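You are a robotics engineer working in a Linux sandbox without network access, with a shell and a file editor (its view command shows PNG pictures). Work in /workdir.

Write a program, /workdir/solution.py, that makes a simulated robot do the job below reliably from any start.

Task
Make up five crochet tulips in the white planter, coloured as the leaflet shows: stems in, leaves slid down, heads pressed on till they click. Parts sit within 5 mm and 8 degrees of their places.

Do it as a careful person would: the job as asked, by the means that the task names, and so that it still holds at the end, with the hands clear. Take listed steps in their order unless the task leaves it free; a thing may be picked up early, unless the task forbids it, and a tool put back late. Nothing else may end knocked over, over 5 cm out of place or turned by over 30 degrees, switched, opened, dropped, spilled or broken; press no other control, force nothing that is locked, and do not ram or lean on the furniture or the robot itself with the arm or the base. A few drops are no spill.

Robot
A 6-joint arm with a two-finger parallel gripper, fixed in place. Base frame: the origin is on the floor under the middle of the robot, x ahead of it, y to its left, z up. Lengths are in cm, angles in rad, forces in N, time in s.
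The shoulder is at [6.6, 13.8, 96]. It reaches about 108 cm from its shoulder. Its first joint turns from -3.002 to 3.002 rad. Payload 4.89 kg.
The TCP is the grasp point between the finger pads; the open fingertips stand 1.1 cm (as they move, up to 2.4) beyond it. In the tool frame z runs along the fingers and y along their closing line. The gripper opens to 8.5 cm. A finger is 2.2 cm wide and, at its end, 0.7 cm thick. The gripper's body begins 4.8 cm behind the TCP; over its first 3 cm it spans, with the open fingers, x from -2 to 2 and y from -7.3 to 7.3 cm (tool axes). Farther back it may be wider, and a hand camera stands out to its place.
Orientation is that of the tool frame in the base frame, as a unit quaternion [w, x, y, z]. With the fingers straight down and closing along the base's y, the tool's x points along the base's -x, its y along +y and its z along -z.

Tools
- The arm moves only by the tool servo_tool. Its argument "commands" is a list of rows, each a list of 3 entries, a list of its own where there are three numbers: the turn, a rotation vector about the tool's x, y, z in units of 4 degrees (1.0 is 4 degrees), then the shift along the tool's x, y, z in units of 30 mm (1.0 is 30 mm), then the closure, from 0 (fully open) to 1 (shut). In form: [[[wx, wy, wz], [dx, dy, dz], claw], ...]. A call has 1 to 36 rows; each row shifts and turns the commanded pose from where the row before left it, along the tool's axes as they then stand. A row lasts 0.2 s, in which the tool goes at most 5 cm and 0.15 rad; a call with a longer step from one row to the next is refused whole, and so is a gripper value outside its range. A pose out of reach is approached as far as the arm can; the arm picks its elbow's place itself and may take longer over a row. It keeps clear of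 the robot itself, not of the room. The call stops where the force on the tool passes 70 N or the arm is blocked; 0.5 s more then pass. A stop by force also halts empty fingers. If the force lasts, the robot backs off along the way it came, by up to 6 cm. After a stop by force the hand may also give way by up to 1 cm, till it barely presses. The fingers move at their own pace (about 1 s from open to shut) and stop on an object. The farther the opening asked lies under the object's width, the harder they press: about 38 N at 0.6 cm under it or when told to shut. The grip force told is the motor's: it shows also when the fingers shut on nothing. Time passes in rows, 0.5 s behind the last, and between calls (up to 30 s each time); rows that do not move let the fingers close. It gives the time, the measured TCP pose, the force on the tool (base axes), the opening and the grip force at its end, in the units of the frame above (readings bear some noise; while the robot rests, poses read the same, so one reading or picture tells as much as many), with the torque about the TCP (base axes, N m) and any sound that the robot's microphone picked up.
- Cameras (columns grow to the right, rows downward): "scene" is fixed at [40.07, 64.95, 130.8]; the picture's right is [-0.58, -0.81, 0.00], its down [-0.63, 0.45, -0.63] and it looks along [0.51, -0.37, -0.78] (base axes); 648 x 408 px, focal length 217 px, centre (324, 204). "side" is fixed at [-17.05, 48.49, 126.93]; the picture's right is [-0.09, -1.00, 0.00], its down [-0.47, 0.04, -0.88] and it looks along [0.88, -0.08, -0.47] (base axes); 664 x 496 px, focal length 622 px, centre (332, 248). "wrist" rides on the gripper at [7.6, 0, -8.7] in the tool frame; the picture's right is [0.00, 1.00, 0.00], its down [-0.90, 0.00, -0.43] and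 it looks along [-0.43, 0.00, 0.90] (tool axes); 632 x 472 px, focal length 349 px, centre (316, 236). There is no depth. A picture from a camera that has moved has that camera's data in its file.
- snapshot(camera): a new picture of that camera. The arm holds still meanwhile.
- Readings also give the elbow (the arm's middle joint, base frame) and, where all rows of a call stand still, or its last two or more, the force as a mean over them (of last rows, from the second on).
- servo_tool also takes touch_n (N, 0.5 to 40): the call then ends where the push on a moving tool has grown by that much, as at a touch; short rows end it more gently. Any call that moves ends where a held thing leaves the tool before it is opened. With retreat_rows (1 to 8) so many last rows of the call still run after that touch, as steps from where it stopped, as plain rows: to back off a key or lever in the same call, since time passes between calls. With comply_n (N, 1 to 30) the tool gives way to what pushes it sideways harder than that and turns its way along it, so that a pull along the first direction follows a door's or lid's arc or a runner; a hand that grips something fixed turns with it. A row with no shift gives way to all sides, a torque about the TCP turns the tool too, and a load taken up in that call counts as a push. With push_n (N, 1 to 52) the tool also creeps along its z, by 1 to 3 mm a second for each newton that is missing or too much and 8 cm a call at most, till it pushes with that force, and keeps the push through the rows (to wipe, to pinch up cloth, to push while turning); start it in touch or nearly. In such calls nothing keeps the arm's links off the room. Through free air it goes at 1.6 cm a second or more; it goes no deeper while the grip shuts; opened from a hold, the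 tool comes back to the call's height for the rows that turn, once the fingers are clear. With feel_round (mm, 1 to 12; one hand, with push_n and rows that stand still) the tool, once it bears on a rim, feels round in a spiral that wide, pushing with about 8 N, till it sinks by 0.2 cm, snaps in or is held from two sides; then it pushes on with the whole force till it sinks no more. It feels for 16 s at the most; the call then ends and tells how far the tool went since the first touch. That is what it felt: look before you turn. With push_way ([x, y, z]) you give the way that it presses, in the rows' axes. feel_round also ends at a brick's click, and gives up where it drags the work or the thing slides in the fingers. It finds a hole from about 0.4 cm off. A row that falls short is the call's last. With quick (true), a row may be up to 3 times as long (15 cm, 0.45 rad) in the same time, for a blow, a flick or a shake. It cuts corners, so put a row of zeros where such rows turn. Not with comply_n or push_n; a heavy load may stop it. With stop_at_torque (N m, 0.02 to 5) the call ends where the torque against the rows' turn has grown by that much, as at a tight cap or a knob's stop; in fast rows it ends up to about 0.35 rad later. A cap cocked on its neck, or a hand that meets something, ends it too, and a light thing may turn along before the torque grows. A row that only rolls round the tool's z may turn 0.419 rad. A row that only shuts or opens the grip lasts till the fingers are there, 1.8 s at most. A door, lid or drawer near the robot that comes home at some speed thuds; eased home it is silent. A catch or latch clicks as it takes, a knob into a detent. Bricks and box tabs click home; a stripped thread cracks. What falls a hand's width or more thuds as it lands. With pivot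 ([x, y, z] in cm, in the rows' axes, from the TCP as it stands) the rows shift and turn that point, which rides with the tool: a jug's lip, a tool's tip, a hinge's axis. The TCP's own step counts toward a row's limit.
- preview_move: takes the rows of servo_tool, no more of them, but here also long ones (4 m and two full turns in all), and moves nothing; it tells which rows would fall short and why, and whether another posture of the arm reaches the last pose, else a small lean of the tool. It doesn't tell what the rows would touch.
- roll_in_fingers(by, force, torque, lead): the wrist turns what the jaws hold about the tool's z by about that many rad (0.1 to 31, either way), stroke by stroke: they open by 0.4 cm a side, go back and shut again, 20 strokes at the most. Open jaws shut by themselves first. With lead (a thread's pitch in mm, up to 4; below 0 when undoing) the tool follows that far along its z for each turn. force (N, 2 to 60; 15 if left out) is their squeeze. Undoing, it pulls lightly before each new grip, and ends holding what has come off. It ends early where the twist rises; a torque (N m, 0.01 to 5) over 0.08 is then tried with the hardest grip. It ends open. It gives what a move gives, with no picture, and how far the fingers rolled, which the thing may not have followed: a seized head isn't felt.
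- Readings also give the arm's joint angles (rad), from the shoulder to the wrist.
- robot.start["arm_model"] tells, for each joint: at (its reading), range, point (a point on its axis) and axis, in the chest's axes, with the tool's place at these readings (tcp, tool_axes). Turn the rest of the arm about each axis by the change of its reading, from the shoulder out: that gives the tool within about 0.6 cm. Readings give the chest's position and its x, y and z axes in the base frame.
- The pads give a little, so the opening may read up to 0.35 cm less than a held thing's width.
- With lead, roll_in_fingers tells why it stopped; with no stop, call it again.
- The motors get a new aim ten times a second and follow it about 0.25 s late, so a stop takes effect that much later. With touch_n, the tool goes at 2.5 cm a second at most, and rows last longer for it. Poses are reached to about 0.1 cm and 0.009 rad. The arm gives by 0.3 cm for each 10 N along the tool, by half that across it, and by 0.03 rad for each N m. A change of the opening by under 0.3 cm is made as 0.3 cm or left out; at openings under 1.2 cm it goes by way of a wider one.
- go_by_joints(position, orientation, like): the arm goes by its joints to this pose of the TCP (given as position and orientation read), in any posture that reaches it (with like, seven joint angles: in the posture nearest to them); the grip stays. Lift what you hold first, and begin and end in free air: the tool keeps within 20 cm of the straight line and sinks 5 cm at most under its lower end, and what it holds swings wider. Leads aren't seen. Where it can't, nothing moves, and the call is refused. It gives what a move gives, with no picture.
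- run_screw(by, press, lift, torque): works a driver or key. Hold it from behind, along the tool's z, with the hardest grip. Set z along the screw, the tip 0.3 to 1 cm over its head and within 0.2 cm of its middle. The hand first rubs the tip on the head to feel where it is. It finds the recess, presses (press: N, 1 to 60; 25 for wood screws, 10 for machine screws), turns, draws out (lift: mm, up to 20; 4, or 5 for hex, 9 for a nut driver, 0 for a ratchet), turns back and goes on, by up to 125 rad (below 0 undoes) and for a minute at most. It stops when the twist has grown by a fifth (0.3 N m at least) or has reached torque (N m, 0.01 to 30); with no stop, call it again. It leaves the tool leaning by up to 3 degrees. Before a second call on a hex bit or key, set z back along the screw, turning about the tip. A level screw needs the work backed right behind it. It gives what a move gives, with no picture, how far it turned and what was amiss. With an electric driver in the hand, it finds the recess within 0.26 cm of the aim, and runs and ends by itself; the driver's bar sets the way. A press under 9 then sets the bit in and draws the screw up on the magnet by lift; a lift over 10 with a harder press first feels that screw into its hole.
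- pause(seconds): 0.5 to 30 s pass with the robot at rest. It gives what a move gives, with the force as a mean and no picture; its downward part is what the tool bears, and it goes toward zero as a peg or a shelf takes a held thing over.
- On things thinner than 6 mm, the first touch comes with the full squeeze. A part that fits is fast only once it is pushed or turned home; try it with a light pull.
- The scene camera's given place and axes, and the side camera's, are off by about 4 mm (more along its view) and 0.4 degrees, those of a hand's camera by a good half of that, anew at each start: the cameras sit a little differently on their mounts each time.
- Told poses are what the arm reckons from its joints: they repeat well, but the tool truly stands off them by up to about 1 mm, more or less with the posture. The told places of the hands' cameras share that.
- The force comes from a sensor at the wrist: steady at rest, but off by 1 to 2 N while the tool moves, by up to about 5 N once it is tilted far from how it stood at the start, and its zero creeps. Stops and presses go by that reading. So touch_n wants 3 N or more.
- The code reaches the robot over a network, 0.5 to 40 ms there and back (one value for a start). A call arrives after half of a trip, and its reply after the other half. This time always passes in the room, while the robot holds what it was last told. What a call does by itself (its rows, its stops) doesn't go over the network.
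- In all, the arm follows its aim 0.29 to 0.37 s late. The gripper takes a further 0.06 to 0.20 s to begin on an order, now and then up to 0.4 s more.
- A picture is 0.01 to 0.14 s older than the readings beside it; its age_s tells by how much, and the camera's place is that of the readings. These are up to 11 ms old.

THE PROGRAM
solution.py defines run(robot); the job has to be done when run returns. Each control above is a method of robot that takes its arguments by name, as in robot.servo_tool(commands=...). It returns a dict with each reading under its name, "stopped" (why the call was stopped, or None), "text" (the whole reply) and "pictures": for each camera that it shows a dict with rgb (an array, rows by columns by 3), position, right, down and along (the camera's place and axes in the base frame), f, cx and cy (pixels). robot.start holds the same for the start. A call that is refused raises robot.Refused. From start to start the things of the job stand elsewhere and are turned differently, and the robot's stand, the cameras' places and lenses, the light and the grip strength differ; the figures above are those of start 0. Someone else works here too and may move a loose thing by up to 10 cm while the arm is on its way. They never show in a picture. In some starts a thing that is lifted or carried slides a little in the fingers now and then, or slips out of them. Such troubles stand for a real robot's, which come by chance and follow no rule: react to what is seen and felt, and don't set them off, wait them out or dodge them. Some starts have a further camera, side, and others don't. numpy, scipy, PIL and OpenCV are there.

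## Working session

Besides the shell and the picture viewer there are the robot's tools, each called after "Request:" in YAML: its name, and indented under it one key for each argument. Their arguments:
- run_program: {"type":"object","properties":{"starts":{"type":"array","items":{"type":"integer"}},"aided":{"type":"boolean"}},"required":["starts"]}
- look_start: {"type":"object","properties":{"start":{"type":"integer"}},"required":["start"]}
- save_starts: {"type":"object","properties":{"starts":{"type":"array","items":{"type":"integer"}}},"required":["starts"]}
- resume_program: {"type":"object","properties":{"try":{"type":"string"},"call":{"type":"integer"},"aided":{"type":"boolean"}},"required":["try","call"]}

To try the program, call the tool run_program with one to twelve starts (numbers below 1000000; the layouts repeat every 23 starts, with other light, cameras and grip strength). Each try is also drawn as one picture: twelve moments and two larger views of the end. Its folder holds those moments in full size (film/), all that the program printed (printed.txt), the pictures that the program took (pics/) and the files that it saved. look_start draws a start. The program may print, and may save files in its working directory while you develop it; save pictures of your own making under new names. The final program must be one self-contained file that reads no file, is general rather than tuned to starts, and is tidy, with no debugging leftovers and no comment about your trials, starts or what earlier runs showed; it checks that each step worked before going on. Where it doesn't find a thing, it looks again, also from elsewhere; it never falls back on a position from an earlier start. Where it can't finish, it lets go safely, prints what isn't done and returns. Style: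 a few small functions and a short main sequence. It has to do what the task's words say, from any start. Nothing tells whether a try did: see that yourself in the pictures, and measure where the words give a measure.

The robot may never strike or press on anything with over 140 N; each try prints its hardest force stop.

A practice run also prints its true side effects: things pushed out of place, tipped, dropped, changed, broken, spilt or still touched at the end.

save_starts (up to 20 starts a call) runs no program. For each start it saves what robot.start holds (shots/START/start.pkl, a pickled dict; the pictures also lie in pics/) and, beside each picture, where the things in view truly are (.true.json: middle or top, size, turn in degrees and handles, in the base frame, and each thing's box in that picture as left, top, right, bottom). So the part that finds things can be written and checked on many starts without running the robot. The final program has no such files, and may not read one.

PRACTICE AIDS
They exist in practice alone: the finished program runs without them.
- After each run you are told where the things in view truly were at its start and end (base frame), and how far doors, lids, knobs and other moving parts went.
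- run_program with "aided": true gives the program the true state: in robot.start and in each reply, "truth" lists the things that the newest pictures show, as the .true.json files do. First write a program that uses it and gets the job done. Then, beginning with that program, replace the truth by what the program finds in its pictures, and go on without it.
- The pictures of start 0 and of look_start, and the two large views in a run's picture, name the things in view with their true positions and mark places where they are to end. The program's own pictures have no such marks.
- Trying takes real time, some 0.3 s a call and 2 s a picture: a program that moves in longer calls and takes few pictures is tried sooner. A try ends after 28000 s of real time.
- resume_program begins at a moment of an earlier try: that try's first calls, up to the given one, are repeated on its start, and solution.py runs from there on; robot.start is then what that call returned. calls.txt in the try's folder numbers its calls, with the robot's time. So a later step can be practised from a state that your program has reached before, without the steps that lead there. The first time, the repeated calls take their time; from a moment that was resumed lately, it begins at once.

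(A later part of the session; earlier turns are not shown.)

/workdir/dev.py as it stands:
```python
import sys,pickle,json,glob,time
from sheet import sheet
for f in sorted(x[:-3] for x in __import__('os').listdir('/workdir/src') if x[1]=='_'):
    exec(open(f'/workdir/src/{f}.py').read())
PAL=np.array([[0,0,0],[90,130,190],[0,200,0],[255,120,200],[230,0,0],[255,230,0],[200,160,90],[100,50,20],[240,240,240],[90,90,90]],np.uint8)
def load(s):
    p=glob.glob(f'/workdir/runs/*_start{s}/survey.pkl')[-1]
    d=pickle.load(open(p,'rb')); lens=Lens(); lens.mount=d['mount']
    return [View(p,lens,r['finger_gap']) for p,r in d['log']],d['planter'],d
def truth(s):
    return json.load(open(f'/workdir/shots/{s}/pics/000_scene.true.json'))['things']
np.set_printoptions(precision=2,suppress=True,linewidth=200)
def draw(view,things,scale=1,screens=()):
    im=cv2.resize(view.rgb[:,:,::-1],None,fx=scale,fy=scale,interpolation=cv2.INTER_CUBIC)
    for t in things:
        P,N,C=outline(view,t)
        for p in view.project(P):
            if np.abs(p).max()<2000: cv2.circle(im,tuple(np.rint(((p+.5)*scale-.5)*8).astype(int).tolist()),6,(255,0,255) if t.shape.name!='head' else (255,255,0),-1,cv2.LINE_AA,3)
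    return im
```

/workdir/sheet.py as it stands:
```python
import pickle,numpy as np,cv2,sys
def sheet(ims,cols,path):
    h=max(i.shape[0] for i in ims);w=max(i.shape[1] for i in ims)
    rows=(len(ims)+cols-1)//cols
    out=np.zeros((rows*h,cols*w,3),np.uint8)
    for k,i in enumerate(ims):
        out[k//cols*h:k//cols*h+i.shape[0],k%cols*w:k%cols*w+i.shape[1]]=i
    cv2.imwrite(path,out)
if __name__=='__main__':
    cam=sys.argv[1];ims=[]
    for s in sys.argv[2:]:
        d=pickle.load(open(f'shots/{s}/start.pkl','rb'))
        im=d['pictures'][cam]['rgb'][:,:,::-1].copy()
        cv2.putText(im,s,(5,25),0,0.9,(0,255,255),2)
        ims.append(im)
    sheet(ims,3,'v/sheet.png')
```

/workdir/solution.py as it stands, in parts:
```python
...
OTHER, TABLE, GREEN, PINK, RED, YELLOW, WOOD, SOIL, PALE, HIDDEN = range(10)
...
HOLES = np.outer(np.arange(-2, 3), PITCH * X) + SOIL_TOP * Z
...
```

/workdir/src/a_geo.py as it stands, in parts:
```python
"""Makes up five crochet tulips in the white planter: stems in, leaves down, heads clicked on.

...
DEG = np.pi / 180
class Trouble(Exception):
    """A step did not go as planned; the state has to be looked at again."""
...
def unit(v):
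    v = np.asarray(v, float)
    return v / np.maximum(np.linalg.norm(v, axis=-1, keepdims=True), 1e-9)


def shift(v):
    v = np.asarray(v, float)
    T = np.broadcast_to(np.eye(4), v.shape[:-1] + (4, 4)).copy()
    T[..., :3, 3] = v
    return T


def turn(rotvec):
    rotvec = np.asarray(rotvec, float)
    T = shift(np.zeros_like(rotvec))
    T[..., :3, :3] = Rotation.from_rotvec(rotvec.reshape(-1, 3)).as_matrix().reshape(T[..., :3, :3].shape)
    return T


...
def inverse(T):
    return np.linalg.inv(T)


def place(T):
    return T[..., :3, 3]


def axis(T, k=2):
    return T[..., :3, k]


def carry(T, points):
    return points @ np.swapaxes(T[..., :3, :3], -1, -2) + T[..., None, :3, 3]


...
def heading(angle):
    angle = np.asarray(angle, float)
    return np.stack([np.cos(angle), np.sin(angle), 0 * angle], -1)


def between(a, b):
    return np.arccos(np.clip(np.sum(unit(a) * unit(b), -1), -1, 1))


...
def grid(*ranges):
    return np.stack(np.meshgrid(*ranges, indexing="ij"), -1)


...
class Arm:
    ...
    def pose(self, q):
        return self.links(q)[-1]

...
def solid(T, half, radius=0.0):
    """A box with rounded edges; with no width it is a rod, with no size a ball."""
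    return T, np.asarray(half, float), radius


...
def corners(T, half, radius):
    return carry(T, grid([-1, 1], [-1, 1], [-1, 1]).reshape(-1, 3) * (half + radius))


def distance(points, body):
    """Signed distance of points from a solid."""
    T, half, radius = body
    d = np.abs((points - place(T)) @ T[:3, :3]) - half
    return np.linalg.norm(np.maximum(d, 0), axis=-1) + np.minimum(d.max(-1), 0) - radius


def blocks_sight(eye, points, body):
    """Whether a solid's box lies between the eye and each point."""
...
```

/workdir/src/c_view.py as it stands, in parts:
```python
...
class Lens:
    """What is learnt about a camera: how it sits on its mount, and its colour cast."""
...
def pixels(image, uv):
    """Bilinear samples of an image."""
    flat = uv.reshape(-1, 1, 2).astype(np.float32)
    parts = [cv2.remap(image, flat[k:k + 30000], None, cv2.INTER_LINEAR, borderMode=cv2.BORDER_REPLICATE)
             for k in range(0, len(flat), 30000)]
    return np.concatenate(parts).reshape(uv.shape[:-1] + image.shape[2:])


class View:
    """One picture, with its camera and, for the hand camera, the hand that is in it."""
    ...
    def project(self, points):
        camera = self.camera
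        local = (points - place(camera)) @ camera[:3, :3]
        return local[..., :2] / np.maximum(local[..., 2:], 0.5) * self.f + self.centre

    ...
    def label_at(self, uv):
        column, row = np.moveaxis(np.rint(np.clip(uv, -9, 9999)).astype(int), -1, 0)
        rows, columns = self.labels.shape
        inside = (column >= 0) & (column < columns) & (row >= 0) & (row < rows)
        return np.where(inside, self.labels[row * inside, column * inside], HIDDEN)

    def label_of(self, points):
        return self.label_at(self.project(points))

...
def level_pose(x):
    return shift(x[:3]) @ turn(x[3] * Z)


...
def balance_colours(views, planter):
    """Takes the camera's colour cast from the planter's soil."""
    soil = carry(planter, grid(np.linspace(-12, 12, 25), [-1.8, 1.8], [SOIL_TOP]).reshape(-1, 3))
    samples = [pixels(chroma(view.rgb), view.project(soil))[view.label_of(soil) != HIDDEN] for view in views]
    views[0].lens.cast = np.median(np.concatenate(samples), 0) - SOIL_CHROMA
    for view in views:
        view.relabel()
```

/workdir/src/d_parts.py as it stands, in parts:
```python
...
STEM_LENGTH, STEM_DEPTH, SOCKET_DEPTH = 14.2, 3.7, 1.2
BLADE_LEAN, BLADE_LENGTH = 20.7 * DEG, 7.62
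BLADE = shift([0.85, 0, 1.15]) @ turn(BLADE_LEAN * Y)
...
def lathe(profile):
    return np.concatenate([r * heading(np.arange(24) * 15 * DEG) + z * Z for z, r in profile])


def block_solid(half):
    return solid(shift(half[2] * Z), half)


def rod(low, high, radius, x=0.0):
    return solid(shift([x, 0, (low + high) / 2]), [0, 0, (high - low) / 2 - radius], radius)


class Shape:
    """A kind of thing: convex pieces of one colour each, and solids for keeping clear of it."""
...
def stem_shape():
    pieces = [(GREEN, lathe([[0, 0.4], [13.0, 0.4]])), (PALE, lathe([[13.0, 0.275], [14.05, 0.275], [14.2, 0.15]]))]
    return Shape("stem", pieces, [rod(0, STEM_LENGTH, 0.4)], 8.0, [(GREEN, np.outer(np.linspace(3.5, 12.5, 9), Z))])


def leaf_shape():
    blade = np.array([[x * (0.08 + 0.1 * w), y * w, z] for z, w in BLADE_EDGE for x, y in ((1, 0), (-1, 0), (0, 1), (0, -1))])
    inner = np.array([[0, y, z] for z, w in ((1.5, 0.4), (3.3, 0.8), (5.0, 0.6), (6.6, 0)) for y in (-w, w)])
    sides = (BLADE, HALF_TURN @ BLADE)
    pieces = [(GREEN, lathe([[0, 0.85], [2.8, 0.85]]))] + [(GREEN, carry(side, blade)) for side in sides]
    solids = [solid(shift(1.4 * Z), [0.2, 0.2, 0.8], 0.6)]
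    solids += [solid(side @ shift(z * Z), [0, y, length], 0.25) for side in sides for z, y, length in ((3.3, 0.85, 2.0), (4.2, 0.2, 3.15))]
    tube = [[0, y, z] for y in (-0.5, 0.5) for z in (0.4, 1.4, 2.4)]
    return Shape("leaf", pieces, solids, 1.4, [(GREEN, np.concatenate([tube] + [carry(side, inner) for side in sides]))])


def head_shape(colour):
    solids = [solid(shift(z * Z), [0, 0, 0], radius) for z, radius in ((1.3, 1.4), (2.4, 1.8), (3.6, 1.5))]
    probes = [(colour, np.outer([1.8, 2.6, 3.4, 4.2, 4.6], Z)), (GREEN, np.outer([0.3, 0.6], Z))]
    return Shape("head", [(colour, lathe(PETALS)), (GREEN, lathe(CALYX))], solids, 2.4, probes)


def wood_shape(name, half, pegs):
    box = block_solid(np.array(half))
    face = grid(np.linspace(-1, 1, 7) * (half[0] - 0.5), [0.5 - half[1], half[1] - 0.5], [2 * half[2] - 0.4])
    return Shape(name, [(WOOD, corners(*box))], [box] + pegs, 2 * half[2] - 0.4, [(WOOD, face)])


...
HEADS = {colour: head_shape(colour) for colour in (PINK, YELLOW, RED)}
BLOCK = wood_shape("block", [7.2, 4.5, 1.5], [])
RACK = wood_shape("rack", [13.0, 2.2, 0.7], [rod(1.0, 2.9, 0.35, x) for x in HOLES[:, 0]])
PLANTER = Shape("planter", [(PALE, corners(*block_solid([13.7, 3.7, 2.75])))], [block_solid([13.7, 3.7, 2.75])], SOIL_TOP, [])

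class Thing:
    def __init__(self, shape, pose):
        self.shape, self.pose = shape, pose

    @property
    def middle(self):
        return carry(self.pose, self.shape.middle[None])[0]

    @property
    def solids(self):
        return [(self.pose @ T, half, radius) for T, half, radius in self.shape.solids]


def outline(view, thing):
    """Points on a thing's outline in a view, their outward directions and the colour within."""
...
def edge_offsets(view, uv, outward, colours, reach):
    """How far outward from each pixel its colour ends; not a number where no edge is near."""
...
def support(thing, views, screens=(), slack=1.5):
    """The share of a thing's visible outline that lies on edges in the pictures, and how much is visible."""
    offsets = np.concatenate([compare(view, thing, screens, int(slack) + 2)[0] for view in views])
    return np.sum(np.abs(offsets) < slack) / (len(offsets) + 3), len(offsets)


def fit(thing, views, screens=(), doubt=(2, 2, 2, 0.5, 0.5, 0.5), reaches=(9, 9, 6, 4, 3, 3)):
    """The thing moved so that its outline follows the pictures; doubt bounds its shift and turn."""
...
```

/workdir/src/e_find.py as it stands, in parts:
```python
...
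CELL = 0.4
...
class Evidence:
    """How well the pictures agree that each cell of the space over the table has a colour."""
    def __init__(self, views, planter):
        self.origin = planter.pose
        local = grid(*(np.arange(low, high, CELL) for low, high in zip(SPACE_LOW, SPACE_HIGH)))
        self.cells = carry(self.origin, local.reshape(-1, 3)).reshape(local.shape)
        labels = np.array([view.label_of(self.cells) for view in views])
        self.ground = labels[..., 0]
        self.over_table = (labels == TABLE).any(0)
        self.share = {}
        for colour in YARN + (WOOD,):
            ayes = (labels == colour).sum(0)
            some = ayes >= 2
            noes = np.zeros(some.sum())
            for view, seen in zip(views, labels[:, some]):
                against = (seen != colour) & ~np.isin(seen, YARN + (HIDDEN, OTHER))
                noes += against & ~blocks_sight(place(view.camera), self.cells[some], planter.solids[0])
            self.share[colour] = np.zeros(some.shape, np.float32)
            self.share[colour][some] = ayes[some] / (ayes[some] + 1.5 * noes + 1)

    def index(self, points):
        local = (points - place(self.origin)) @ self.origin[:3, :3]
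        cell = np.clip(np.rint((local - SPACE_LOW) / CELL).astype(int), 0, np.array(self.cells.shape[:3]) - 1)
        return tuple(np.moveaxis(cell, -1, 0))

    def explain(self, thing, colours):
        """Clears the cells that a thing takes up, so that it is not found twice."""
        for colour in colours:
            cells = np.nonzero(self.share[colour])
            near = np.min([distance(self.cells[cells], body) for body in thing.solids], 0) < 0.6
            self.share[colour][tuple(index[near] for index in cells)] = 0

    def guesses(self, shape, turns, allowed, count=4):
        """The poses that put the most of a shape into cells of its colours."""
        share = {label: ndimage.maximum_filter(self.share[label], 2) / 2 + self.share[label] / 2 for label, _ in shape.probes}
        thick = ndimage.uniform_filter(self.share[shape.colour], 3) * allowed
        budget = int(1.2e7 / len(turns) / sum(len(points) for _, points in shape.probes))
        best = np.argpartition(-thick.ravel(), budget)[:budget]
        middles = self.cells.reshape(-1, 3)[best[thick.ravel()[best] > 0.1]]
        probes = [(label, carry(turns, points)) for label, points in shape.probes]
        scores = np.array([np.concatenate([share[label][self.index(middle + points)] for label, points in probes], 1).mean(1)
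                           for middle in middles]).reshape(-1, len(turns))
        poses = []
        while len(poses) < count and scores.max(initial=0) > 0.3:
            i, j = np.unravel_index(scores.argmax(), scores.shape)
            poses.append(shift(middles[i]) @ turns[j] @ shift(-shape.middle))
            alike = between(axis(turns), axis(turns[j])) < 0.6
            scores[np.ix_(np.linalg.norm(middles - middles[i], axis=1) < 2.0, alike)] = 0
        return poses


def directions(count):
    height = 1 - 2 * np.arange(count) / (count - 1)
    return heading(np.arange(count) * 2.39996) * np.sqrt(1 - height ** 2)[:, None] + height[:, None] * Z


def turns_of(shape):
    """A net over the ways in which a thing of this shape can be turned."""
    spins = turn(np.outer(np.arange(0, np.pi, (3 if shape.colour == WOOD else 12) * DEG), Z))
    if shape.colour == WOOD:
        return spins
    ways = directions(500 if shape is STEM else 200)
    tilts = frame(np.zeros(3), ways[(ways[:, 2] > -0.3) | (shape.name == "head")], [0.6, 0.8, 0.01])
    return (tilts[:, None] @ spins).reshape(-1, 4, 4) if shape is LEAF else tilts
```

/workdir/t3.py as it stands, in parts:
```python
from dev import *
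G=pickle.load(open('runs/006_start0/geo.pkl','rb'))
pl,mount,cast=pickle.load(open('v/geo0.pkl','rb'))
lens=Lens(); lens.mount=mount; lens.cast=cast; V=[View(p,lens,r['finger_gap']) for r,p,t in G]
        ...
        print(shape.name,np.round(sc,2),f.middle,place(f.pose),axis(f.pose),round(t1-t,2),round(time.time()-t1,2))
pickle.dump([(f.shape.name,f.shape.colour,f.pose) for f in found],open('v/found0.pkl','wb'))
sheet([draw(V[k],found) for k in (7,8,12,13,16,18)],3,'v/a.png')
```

```bash
cd /workdir; cat > shapecal.py <<'E'
from dev import *
import dev
np.set_printoptions(precision=3)
G=pickle.load(open('runs/006_start0/geo.pkl','rb'))
pl,mount,cast=pickle.load(open('v/geo0.pkl','rb'))
lens=Lens(); lens.mount=mount; lens.cast=cast; V=[View(p,lens,r['finger_gap']) for r,p,t in G]
planter=Thing(PLANTER,pl)
F=pickle.load(open('v/found0.pkl','rb'))
def hulldist(view,cloud,uv):
    h=cv2.convexHull(view.project(cloud).astype(np.float32),returnPoints=False)[:,0]; p=view.project(cloud[np.append(h,h[0])])
    n=unit(np.diff(p,axis=0))[:,::-1]*[1,-1]
    return np.sum((uv[:,None]-p[:-1])*n,-1).max(1)
def calib(make,p0,poses,sig,doubt=(2,2,2,.5,.5,.5),maxd=34,rounds=3,scr=planter.solids):
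    p=np.array(p0,float)
    for it in range(rounds):
        things=[fit(Thing(make(p,c),T),V,scr,doubt) for c,T in poses]; data=[]
        for k,t in enumerate(things):
            for v in V:
                if np.linalg.norm(place(v.camera)-t.middle)>maxd: continue
                P,N,C=outline(v,t); uv=v.project(P); off=edge_offsets(v,uv,N,C,6 if it==0 else 4)
                ok=np.isfinite(off)&(v.label_at(uv+3*N)!=HIDDEN)
                for b in scr: ok&=~blocks_sight(place(v.camera),P,b)
                if ok.sum()<10: continue
                which=np.argmin([np.abs(hulldist(v,carry(t.pose,cl),uv))+10*(C!=l) for l,cl in t.shape.pieces],0)
                for j in range(len(t.shape.pieces)):
                    m=ok&(which==j)
                    if m.any(): data.append((k,v,j,(uv+off[:,None]*N)[m]))
        n=len(p)
        def res(x):
            sh=make(x[:n],GREEN); Ts=[t.pose@shift(y[:3])@turn(y[3:]) for t,y in zip(things,x[n:].reshape(-1,6))]
            return np.concatenate([hulldist(v,carry(Ts[k],sh.pieces[j][1]),uv) for k,v,j,uv in data]+[(x[:n]-p0)/sig,(x[n:].reshape(-1,6)/doubt).ravel()])
        r=least_squares(res,np.r_[p,np.zeros(6*len(things))],loss='cauchy',f_scale=0.7,max_nfev=8,diff_step=None)
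        p=r.x[:n]; print(it,p,'mad',np.median(np.abs(r.fun)).round(3),len(r.fun))
        poses=[(c,t.pose@shift(y[:3])@turn(y[3:])) for (c,_),t,y in zip(poses,things,r.x[n:].reshape(-1,6))]
    for c,T in poses: print('  ',place(T),axis(T),np.degrees(np.arctan2(T[1,0],T[0,0])).round(1))
    return p,poses
what=sys.argv[1]
if what=='head':
    def mk(p,c):
        zb=p[0]; L=p[1]
        cal=np.c_[[0,.3*zb,.65*zb,zb],p[2:6]]; pet=np.c_[zb+(L-zb)*np.array([0,.15,.32,.5,.68,.85,1]),p[6:13]]
        s=head_shape(c); s.pieces=[(c,lathe(pet)),(GREEN,lathe(cal))]; return s
    p,poses=calib(mk,np.r_[1.1,4.95,CALYX[:,1],PETALS[:,1]],[(c,T) for n,c,T in F if n=='head'],0.3)
    th=[Thing(mk(p,c),T) for c,T in poses]
    sheet([draw(V[k],th,2)[y:y+400,x:x+600] for k,x,y in ((12,350,300),(13,300,150),(14,350,150),(16,650,200))],2,'v/a.png')
if what=='leaf':
    def mk(p,c):
        B=shift([p[0],0,p[1]])@turn(p[2]*Y); zs=p[3]*np.array([0,.1,.25,.43,.62,.8,.92,1])
        blade=np.array([[x*(p[4]+p[5]*w),y*w,z] for z,w in zip(zs,p[8:16]) for x,y in ((1,0),(-1,0),(0,1),(0,-1))])
        s=leaf_shape(); s.pieces=[(GREEN,lathe([[0,p[6]],[p[7],p[6]]]))]+[(GREEN,carry(S,blade)) for S in (B,HALF_TURN@B)]; return s
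    p,poses=calib(mk,np.r_[.85,1.15,20.7*DEG,7.62,.08,.1,.85,2.8,.3,.6,.95,1.13,1,.65,.3,.05],[(c,T) for n,c,T in F if n=='leaf'],0.3)
    th=[Thing(mk(p,c),T) for c,T in poses]
    sheet([draw(V[k],th,2)[y:y+450,x:x+600] for k,x,y in ((7,350,250),(8,300,250),(9,350,250),(6,500,250))],2,'v/b.png')
if what=='wood':
    for n,c,T in F:
        if n in('block','rack'):
            T=level_pose(np.r_[place(T)[:2],73.99,np.arctan2(T[1,0],T[0,0])])
            calib(lambda p,c: wood_shape(n,p,[]),(BLOCK if n=='block' else RACK).solids[0][1],[(c,T)],1.0,(2,2,.01,.001,.001,.5),60,5)
if what=='stem':
    def mk(p,c):
        s=stem_shape(); s.pieces=[(GREEN,lathe([[0,p[0]],[13.0,p[0]]])),(PALE,lathe([[13.0,p[1]],[p[2]-.15,p[1]],[p[2],p[3]]]))]; return s
    B=[Thing(BLOCK,T) for n,c,T in F if n=='block'][0]
    calib(mk,[.4,.275,14.2,.15],[(c,T) for n,c,T in F if n=='stem' and T[2,2]>.99],0.2,scr=B.solids)
E
(python shapecal.py head > v/h.txt &  python shapecal.py leaf > v/l.txt; wait); cat v/h.txt v/l.txt; python shapecal.py wood; python shapecal.py stem
```

```text
0 [1.097 4.891 0.665 1.133 1.354 1.536 1.478 1.692 1.764 1.756 1.601 1.338 0.956] mad 0.369 1341
1 [1.1   4.891 0.667 1.136 1.35  1.543 1.483 1.691 1.764 1.755 1.595 1.335 0.966] mad 0.364 1357
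2 [1.101 4.892 0.662 1.134 1.354 1.54  1.483 1.692 1.764 1.758 1.597 1.335 0.966] mad 0.363 1356
   [43.706 70.565 75.925] [ 0.652 -0.756 -0.061] -148.1
   [55.742 50.51  76.338] [ 0.088 -0.975 -0.206] 147.6
   [40.214 49.469 75.86 ] [-0.979  0.201 -0.025] 82.2
   [44.782 45.268 75.889] [-0.451 -0.892 -0.027] 152.2
   [37.153 62.895 75.857] [-0.165 -0.986 -0.011] 169.8
0 [ 0.823  1.024  0.369  7.609 -0.01   0.192  0.868  2.51   0.197  0.647  1.021  1.171  1.037  0.683  0.341  0.02 ] mad 0.224 1232
1 [0.826 1.033 0.369 7.588 0.    0.176 0.87  2.498 0.173 0.652 1.02  1.169 1.036 0.683 0.344 0.018] mad 0.224 1235
2 [0.847 1.087 0.369 7.503 0.004 0.172 0.869 2.505 0.223 0.668 1.03  1.168 1.035 0.686 0.355 0.034] mad 0.219 1237
   [80.833 21.735 74.211] [-0.004 -0.003  1.   ] 130.8
   [83.466 26.888 74.192] [-0.009 -0.001  1.   ] -31.3
   [60.043 32.082 75.584] [0.001 0.    1.   ] 1.7
   [80.95  33.813 74.15 ] [-0.003 -0.007  1.   ] 52.5
   [72.272 49.495 74.221] [-0.001 -0.001  1.   ] 130.3
0 [7.477 4.493 1.514] mad 0.329 536
1 [7.469 4.495 1.515] mad 0.276 478
2 [7.468 4.495 1.514] mad 0.286 489
3 [7.469 4.499 1.511] mad 0.286 489
4 [7.467 4.501 1.511] mad 0.275 488
   [53.195 62.879 74.097] [ 0.002 -0.004  1.   ] 44.8
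0 [12.3    2.467  0.135] mad 0.737 861
1 [12.719  2.484  0.008] mad 0.181 859
2 [12.734  2.484  0.009] mad 0.174 879
3 [12.732  2.484  0.01 ] mad 0.175 879
4 [12.732  2.484  0.01 ] mad 0.172 879
   [47.162 48.314 75.408] [0.001 0.001 1.   ] 135.0
0 [13.145  2.418  0.787] mad 0.663 589
1 [12.672  2.452  0.737] mad 0.41 581
2 [12.668  2.452  0.735] mad 0.397 621
3 [12.67   2.453  0.734] mad 0.402 622
4 [12.672  2.453  0.733] mad 0.4 622
   [66.963 25.963 74.066] [0.027 0.026 0.999] 130.7
0 [ 0.388  0.265 14.208  0.15 ] mad 0.136 536
1 [ 0.387  0.264 14.199  0.15 ] mad 0.136 537
2 [ 0.387  0.263 14.2    0.15 ] mad 0.128 534
   [51.004 57.701 74.459] [-0.001 -0.001  1.   ] -32.5
   [54.705 61.367 74.472] [-0.001 -0.001  1.   ] -50.5
   [56.583 66.9   74.452] [-0.002 -0.003  1.   ] -79.7
```

View /workdir/v/a.png

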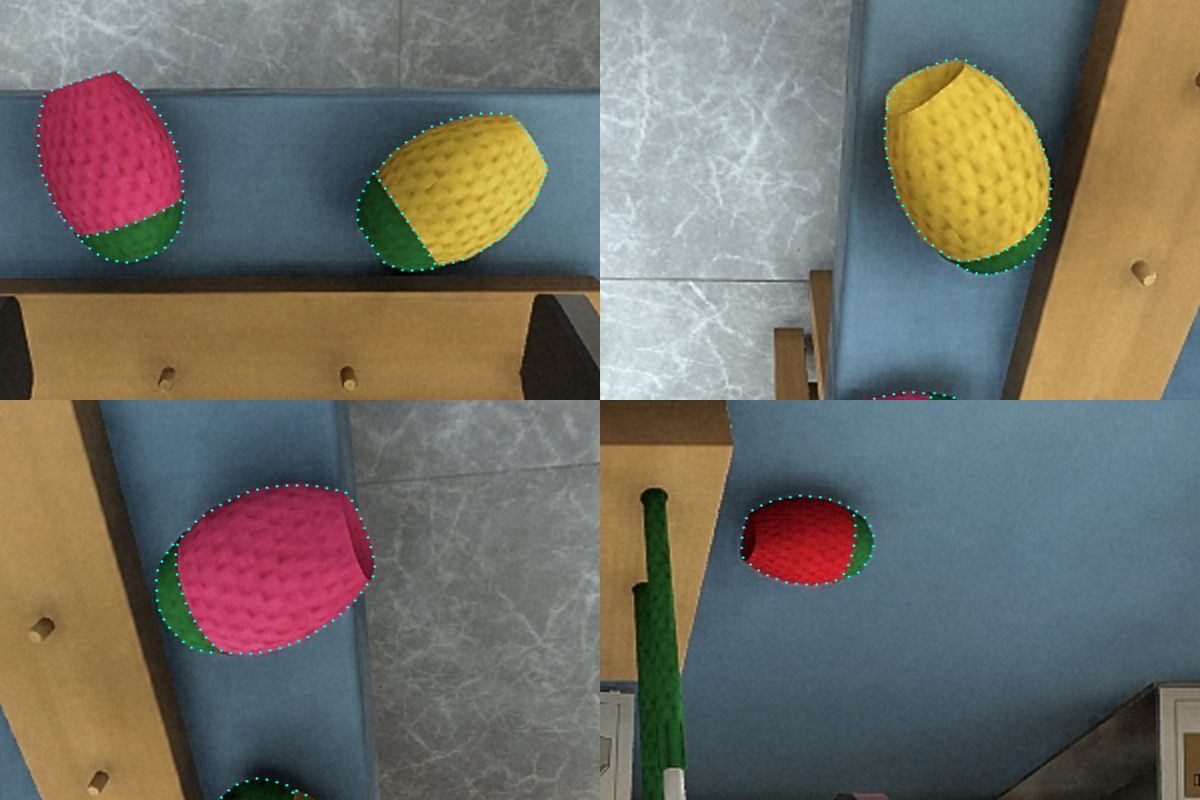

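View /workdir/v/b.png

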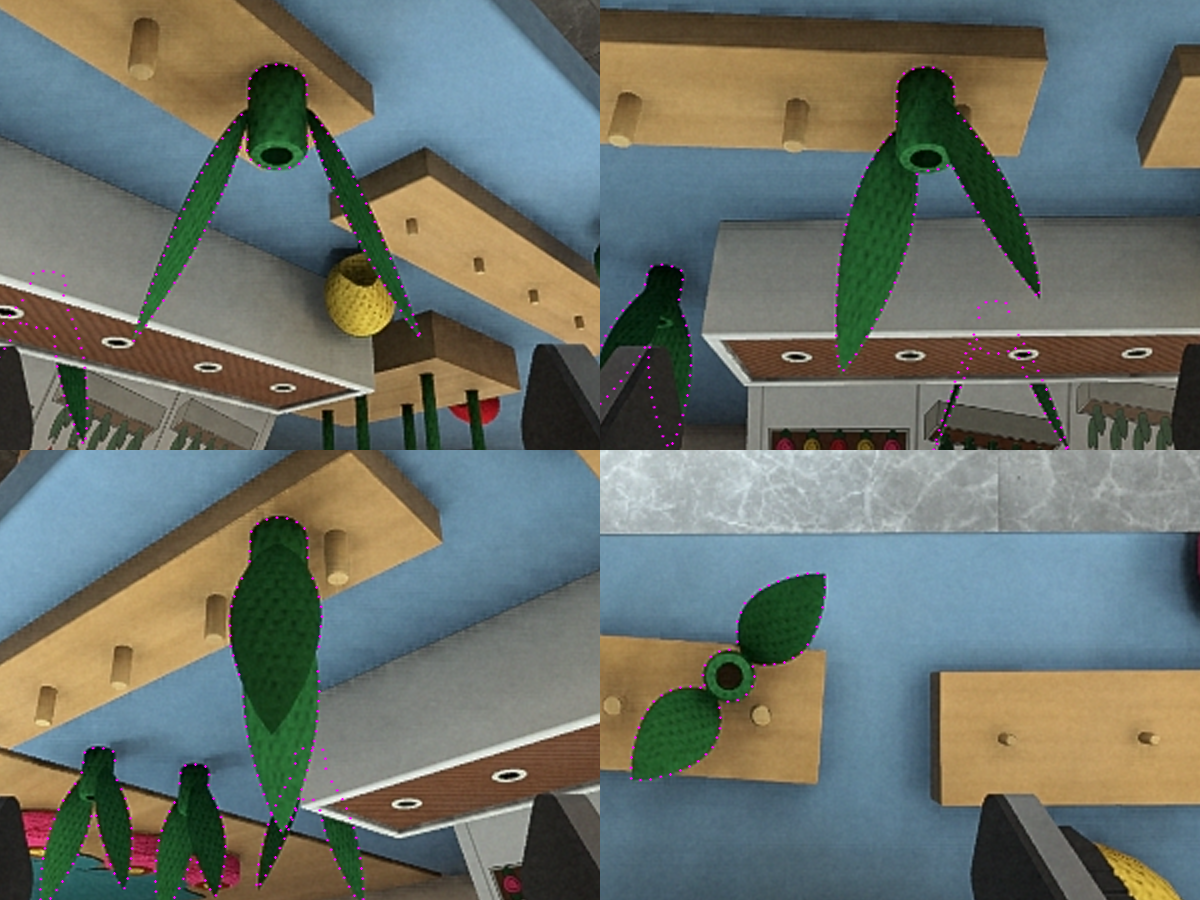

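```bash
cd /workdir; python - <<'E'
s=open('src/d_parts.py').read()
a=s.index('BLADE_LEAN, BLADE'); b=s.index('HALF_TURN')
s=s[:a]+'''BLADE = shift([0.85, 0, 1.29]) @ turn(21.1 * DEG * Y)
BLADE_EDGE = [[0, 0.22], [0.75, 0.67], [1.88, 1.03], [3.23, 1.17], [4.65, 1.04], [6.0, 0.69], [6.9, 0.35], [7.5, 0.03]]
CALYX = [[0, 0.66], [0.33, 1.13], [0.72, 1.36], [1.1, 1.52]]
PETALS = [[1.1, 1.5], [1.67, 1.69], [2.31, 1.77], [3.0, 1.76], [3.68, 1.6], [4.32, 1.33], [4.89, 0.97]]
'''+s[b:]
s=s.replace("x * (0.08 + 0.1 * w)","0.175 * x * w").replace("lathe([[0, 0.85], [2.8, 0.85]])","lathe([[0.1, 0.87], [2.7, 0.87]])")
s=s.replace("[[0, 0.4], [13.0, 0.4]]","[[0, 0.39], [13.0, 0.39]]").replace("[[13.0, 0.275], [14.05, 0.275], [14.2, 0.15]]","[[13.0, 0.265], [14.05, 0.265], [14.2, 0.15]]")
s=s.replace("[7.2, 4.5, 1.5]","[7.5, 4.5, 1.5]").replace("[13.0, 2.2, 0.7]","[12.7, 2.48, 0.7]")
open('src/d_parts.py','w').write(s)
E
cat > t3.py <<'E'
from dev import *
ims=[]
for s in (5,9,14,18):
    V,pl,d=load(s); balance_colours(V,pl)
    C=[cv2.GaussianBlur(np.log(v.rgb.astype(np.float32).mean(2)+5),(0,0),1.5) for v in V]; C=[c-cv2.GaussianBlur(c,(0,0),6) for c in C]
    g=grid(np.arange(-56,40,.2),np.arange(-40,40,.2),[0])[:,:,0]; P=carry(pl,g.reshape(-1,3)).reshape(g.shape)
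    L=np.array([v.label_of(P) for v in V]); tab=(L==TABLE).sum(0)
    m=ndimage.binary_opening(tab>=1,iterations=2)
    xs=np.arange(-10,14,.2); ix=np.rint((xs+56)/.2).astype(int); yb=np.array([g[0,np.nonzero(m[i])[0].max(),1] for i in ix])
    k=np.polyfit(xs,yb,1); ok=np.abs(np.polyval(k,xs)-yb)<.5; k=np.polyfit(xs[ok],yb[ok],1)
    H=pl@shift([0,k[1],0])@turn(np.arctan(k[0])*Z)
    q=grid(np.arange(-10,14,.2),[0],np.arange(1,12,.2)).reshape(-1,3); best=[]
    for lean in range(10,46,2):
      for dy in (-.6,-.3,0,.3,.6):
        Q=carry(H@shift(dy*Y)@turn(-lean*DEG*X),q); S=np.array([np.where(v.label_of(Q)!=HIDDEN,pixels(c,v.project(Q)),np.nan) for v,c in zip(V,C)])
        n=np.isfinite(S).sum(0); best.append((np.nansum(np.nansum(S,0)**2-np.nansum(S**2,0))/np.sum(n*(n-1)),lean,dy))
    b=max(best); print(s,k,np.degrees(np.arctan(k[0])),b)
    q=grid(np.arange(-36,36,.15),[0],np.arange(36,-2,-.15))[:,0]; Q=carry(H@shift(b[2]*Y)@turn(-b[1]*DEG*X),q.reshape(-1,3)).reshape(q.shape)
    v=View(d['start']['pictures']['scene'],Lens()); im=pixels(v.rgb,v.project(Q)).transpose(1,0,2)[:,:,::-1].copy()
    for x in range(-30,31,10): cv2.line(im,(int((x+36)/.15),0),(int((x+36)/.15),300),(0,255,255) if x else (0,0,255),1)
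    for z in range(0,31,10): cv2.line(im,(0,int((36-z)/.15)),(500,int((36-z)/.15)),(0,255,255),1)
    ims+=[im,np.repeat(np.clip(tab.T[::-1,:,None]*40,0,255),3,2).astype(np.uint8)]
sheet(ims,4,'v/a.png')
E
python t3.py
```

```text
5 [-0.5  13.34] -26.56505117707872 (np.float64(0.013929637351110715), 28, -0.6)
9 [ 0.   15.05] 0.012335364521588114 (np.float64(0.024688494678881286), 20, 0.6)
14 [ 0.02 14.64] 1.0700679366604546 (np.float64(0.02169509293927198), 30, -0.6)
18 [ 0.05 13.61] 3.1449574646982152 (np.float64(0.02143806835944308), 30, -0.6)
```

View /workdir/v/a.png

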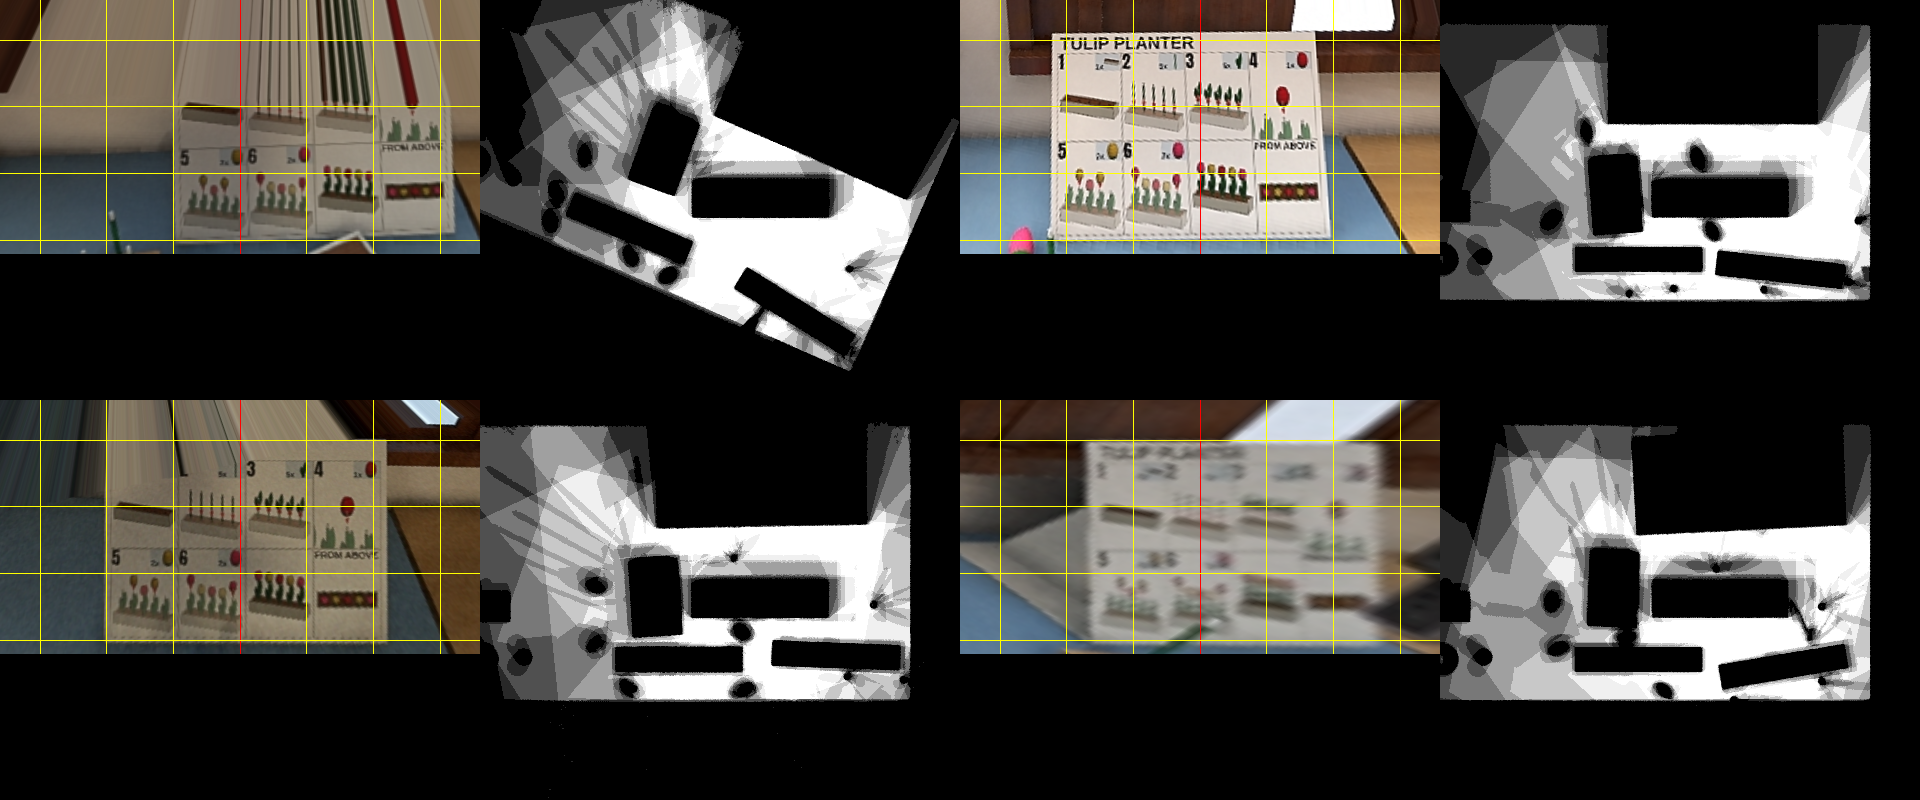

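```bash
cd /workdir; python - <<'E'
s=open('src/d_parts.py').read()
a=s.index('def wood_shape'); b=s.index('class Thing')
s=s[:a]+'''def box_shape(name, colour, half, face, extras=()):
    """A box that stands on the table; face is the part of it that has the colour."""
    top = face[:, 2].max()
    probes = grid(*(np.linspace(0.5 - size, size - 0.5, n) for size, n in zip(face.max(0), (7, 2))), [top - 0.2])
    return Shape(name, [(colour, face)], [block_solid(half), *extras], top - 0.2, [(colour, probes)])


def wood_shape(name, half, extras=()):
    return box_shape(name, WOOD, half, corners(*block_solid(half)), extras)


STEM, LEAF = stem_shape(), leaf_shape()
HEADS = {colour: head_shape(colour) for colour in (PINK, YELLOW, RED)}
BLOCK = wood_shape("block", [7.5, 4.5, 1.5])
RACK = wood_shape("rack", [12.7, 2.48, 0.7], [rod(1.0, 2.9, 0.35, x) for x in HOLES[:, 0]])
PLANTER = box_shape("planter", SOIL, [13.7, 3.7, 2.75], grid([-13.2, 13.2], [-3.2, 3.2], [5.4]).reshape(-1, 3))
RING = Shape("ring", [(PALE, lathe([[0, 0.75]]))], [], 0, [])
TIP = Shape("tip", [(GREEN, lathe([[9.5, 0.39], [13.0, 0.39]])), STEM.pieces[1]], [], STEM_LENGTH, [])
STANDING = (PLANTER, BLOCK, RACK)


'''+s[b:]
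s=s.replace("    return solid(shift(half[2] * Z), half)","    return solid(shift(half[2] * Z), half)")
open('src/d_parts.py','w').write(s)

s=open('src/e_find.py').read()
s=s.replace("""        self.ground = labels[..., 0]
        self.over_table = (labels == TABLE).any(0)
""","").replace("YARN + (WOOD,)","YARN + (WOOD, SOIL)")
s=s.replace("""                noes += against & ~blocks_sight(place(view.camera), self.cells[some], planter.solids[0])""","""                noes += against & ~blocks_sight(place(view.camera), self.cells[some] + 0.5 * Z, planter.solids[0])""")
s=s.replace("""    def explain(self, thing, colours):""","""    def explain(self, thing):""").replace("        for colour in colours:\n","        for colour, _ in thing.shape.probes:\n")
a=s.index('    def guesses'); b=s.index('def directions')
s=s[:a]+'''    def keep_within(self, ground):
        for share in self.share.values():
            cells = np.nonzero(share)
            share[cells] *= ground.holds(self.cells[cells])

    def guesses(self, shape, count=5):
        """The poses that put the most of a shape into cells of its colours."""
        turns = turns_of(shape)
        share = {label: ndimage.maximum_filter(self.share[label], 2) / 2 + self.share[label] / 2 for label, _ in shape.probes}
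        thick = ndimage.uniform_filter(self.share[shape.colour], 3)
        if shape in STANDING:
            thick *= np.abs(self.cells[..., 2] - place(self.origin)[2] - shape.middle[2]) < 0.55 * CELL
        budget = int(1.2e7 / len(turns) / sum(len(points) for _, points in shape.probes))
        best = np.argpartition(-thick.ravel(), budget)[:budget]
        middles = self.cells.reshape(-1, 3)[best[thick.ravel()[best] > 0.1]]
        probes = [(label, carry(turns, points)) for label, points in shape.probes]
        scores = np.array([np.concatenate([share[label][self.index(middle + points)] for label, points in probes], 1).mean(1)
                           for middle in middles]).reshape(-1, len(turns))
        while count and scores.max(initial=0) > 0.3:
            i, j = np.unravel_index(scores.argmax(), scores.shape)
            pose = shift(middles[i]) @ turns[j] @ shift(-shape.middle)
            pose[2, 3] = place(self.origin)[2] if shape in STANDING else pose[2, 3]
            yield Thing(shape, pose)
            alike = between(axis(turns), axis(turns[j])) < 0.6
            scores[np.ix_(np.linalg.norm(middles - middles[i], axis=1) < 2.0, alike)] = 0
            count -= 1


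'''+s[b:]
s=s.replace("(3 if shape.colour == WOOD else 12)","(3 if shape in STANDING else 12)").replace("    if shape.colour == WOOD:\n","    if shape in STANDING:\n")
s+='''

class Ground:
    """A map of the table top: where it is bare, where it ends, and where the leaflet stands."""

    def __init__(self, views, planter):
        self.local = grid(np.arange(-70, 50, CELL), np.arange(-50, 50, CELL), [0])[:, :, 0]
        self.origin, self.cells = planter.pose, carry(planter.pose, self.local)
        labels = np.array([view.label_of(self.cells) for view in views])
        blue, seen = (labels == TABLE).sum(0), (labels != HIDDEN).sum(0)
        patches, _ = ndimage.label(ndimage.binary_opening(blue >= np.maximum(1, 0.15 * seen), iterations=2))
        sizes = np.bincount(patches.ravel())
        self.bare = (patches > 0) & (sizes[patches] > 0.05 * sizes[1:].max(initial=0))
        if not self.bare.any():
            raise Trouble("the table is not in sight")
        self.rim = cv2.convexHull(self.cells[self.bare][:, :2].astype(np.float32))[:, 0]
        self.walls = self.leaflet()
        self.strange = ~self.bare & (seen >= 2) & ((labels == PALE).sum(0) < 0.5 * seen)

    def inside(self, points):
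        """How far points are within the table's rim."""
        inward = unit(np.roll(self.rim, -1, 0) - self.rim)[:, ::-1] * [-1, 1]
        return (points[..., :2] @ inward.T - np.sum(self.rim * inward, 1)).min(-1)

    def holds(self, points):
        return (self.inside(points) > -1.5) & (distance(points, self.walls[0]) > 0.3)

    def leaflet(self):
        """Solids for the leaning leaflet and the wall, from the line where the table ends behind the planter."""
        beyond = ndimage.maximum_filter1d(np.roll(self.bare, -1, 1), 24, 1, origin=-12)
        edge = self.local[self.bare & ~beyond & (self.local[..., 1] > 2)]
        angles = np.arange(-45, 45, 0.5) * DEG
        offsets = heading(angles + np.pi / 2) @ edge[np.abs(edge[:, 0]) < 18].T
        votes = np.array([np.histogram(row, np.arange(4, 34, CELL))[0] for row in offsets])
        i, j = np.unravel_index(ndimage.uniform_filter1d(votes * 1.0, 3, 1).argmax(), votes.shape)
        line = turn(angles[i] * Z) @ shift((4 + (j + 0.5) * CELL) * Y)
        along = carry(inverse(line), edge)
        along = along[(np.abs(along[:, 1]) < 0.7) & (np.abs(along[:, 0]) < 40), 0]
        foot = self.origin @ line @ shift(np.mean(np.percentile(along, [2, 98])) * X if len(along) else 0 * X)
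        return [solid(foot @ turn(-27 * DEG * X) @ shift([0, 6, 15]), [22, 6, 15]), solid(foot @ shift([0, 29, 40]), [90, 10, 40])]

    def clutter(self, things):
        """Tall boxes over whatever else stands on the table."""
        strange = self.strange & (self.inside(self.cells) > 1.0)
        points = self.cells[strange]
        far = distance(points + 6 * Z, self.walls[0]) > 6
        for body in (body for thing in things for body in thing.solids):
            far &= distance(points, body) > 2.5
        strange[strange] = far
        patches, count = ndimage.label(ndimage.binary_opening(strange, iterations=2))
        boxes = [cv2.minAreaRect(self.cells[patches == k + 1][:, :2].astype(np.float32)) for k in range(count)]
        return [solid(level_pose([*centre, place(self.origin)[2] + 5, angle * DEG]), [size[0] / 2, size[1] / 2, 5], 1.0)
                for centre, size, angle in boxes]


WANTED = ((PLANTER, 1), (BLOCK, 1), (RACK, 2), (HEADS[RED], 1), (HEADS[YELLOW], 2), (HEADS[PINK], 2), (LEAF, 5), (STEM, 5))


class Bench:
    """Everything that is known to be on the table."""

    def __init__(self, planter):
        self.planter, self.things, self.fixed = planter, [planter], []

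    @property
    def level(self):
        return place(self.planter.pose)[2]

    def of(self, shape):
        return [thing for thing in self.things if thing.shape is shape]

    def screens(self, shape=None):
        """The boxes that may hide a part."""
        return [thing.solids[0] for thing in self.things if thing.shape in STANDING and shape not in STANDING]

    def solids(self, without=()):
        return self.fixed + [body for thing in self.things if thing not in without for body in thing.solids]

    def confirm(self, guesses, views):
        """Adds the guess that fits the pictures best, if it fits well enough and is not known yet."""
        best, enough = None, 0.5
        for guess in guesses:
            standing, screens = guess.shape in STANDING, self.screens(guess.shape)
            thing = fit(guess, views, screens, (2, 2, 0.01, 0.001, 0.001, 0.3) if standing else (2, 2, 2, 0.5, 0.5, 0.5))
            share, count = support(thing, views, screens, 2.5 if standing else 1.5)
            if share > enough and count > 30 and all(np.linalg.norm(thing.middle - other.middle) > 1.5 for other in self.of(guess.shape)):
                best, enough = thing, share
            if enough > 0.78:
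                break
        if best:
            best.share = enough
            self.things.append(best)
        return best

    def study(self, views):
        """Finds everything anew, first where it was last."""
        known, self.things, self.ground = self.things, [], Ground(views, self.planter)
        evidence = Evidence(views, self.planter)
        evidence.keep_within(self.ground)
        for shape, wanted in WANTED:
            tries = [[thing] for thing in known if thing.shape is shape] + [evidence.guesses(shape) for _ in range(wanted)]
            for guesses in tries:
                if len(self.of(shape)) < wanted and self.confirm(guesses, views):
                    evidence.explain(self.things[-1])
        self.planter = (self.of(PLANTER) or [self.planter])[0]
        self.fixed = self.ground.walls + self.ground.clutter(self.things)
'''
open('src/e_find.py','w').write(s)
E
cat >> dev.py <<'E'
NAMES={PINK:'pink',RED:'red',YELLOW:'yellow'}
def tname(t):
    return {'stem':'tulip stem','leaf':'leaf pair','planter':'white planter'}.get(t.shape.name) or (NAMES[t.shape.colour]+' tulip head' if t.shape.name=='head' else None)
def tcentre(t):
    return carry(t.pose,np.array([[0,0,{'stem':7.1,'leaf':4.14,'planter':2.75,'head':2.45}[t.shape.name]]]))[0]
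def check(bench,T,verbose=False):
    out=[]
    for t in T:
        c=[b for b in bench.things if tname(b)==t['name']]
        if not c: out.append('MISSING '+t['name']); continue
        b=min(c,key=lambda b:np.linalg.norm(tcentre(b)-t['centre'])); e=tcentre(b)-t['centre']; dt=between(axis(b.pose),Z)/DEG-t['tilt']
        if verbose or np.linalg.norm(e)>0.25 or abs(dt)>4 or getattr(b,'share',1)<.65: out.append(f"{t['name']} {e} tilt {t['tilt']}{dt:+.1f} s{getattr(b,'share',1):.2f}")
    return out
def topmap(bench,extra=()):
    g=bench.ground; im=np.repeat((g.bare*120).astype(np.uint8)[...,None],3,2)
    for body,col in [(b,(0,0,200)) for b in bench.fixed]+[(b,tuple(int(c) for c in PAL[t.shape.colour][::-1])) for t in bench.things for b in t.solids]+[(b,(255,0,0)) for b in extra]:
        P=carry(inverse(g.origin),corners(*body)); 
        if body is bench.fixed[0]: P=P[P[:,2]>-1]
        uv=((P[:,:2]-[-70,-50])/CELL)[:,::-1]
        cv2.polylines(im,[cv2.convexHull(np.rint(uv).astype(np.int32))],True,col)
    return im.transpose(1,0,2)[::-1][30:230].copy()
E
cat > t3.py <<'E'
from dev import *
ims=[]
for s in map(int,sys.argv[1:]):
    V,pl,d=load(s); balance_colours(V,pl); t=time.time()
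    b=Bench(Thing(PLANTER,pl)); b.study(V)
    print(s,round(time.time()-t,1),len(b.things),[round(t.share,2) for t in b.things if t.shape in STANDING],check(b,truth(s)))
    ims.append(cv2.resize(topmap(b),None,fx=1.5,fy=1.5))
sheet(ims,3,'v/a.png')
E
python t3.py 5 9 14 16 18
```

```text
5 15.3 19 [np.float64(0.85), np.float64(0.6), np.float64(0.82), np.float64(0.7)] ['leaf pair [0.15 0.09 0.26] tilt 0+0.7 s0.83']
9 15.3 19 [np.float64(0.96), np.float64(0.51), np.float64(0.66), np.float64(0.73)] []
14 14.1 19 [np.float64(0.91), np.float64(0.56), np.float64(0.8), np.float64(0.79)] ['yellow tulip head [-0.11  0.02  0.03] tilt 90+7.5 s0.83']
16 15.7 19 [np.float64(0.96), np.float64(0.73), np.float64(0.65), np.float64(0.57)] []
18 15.9 18 [np.float64(0.95), np.float64(0.54), np.float64(0.73), np.float64(0.58)] ['yellow tulip head [ 2.02 26.43 -2.01] tilt 0+95.4 s0.90', 'yellow tulip head [ 0.02  0.03 -0.01] tilt 90+5.4 s0.90']
```

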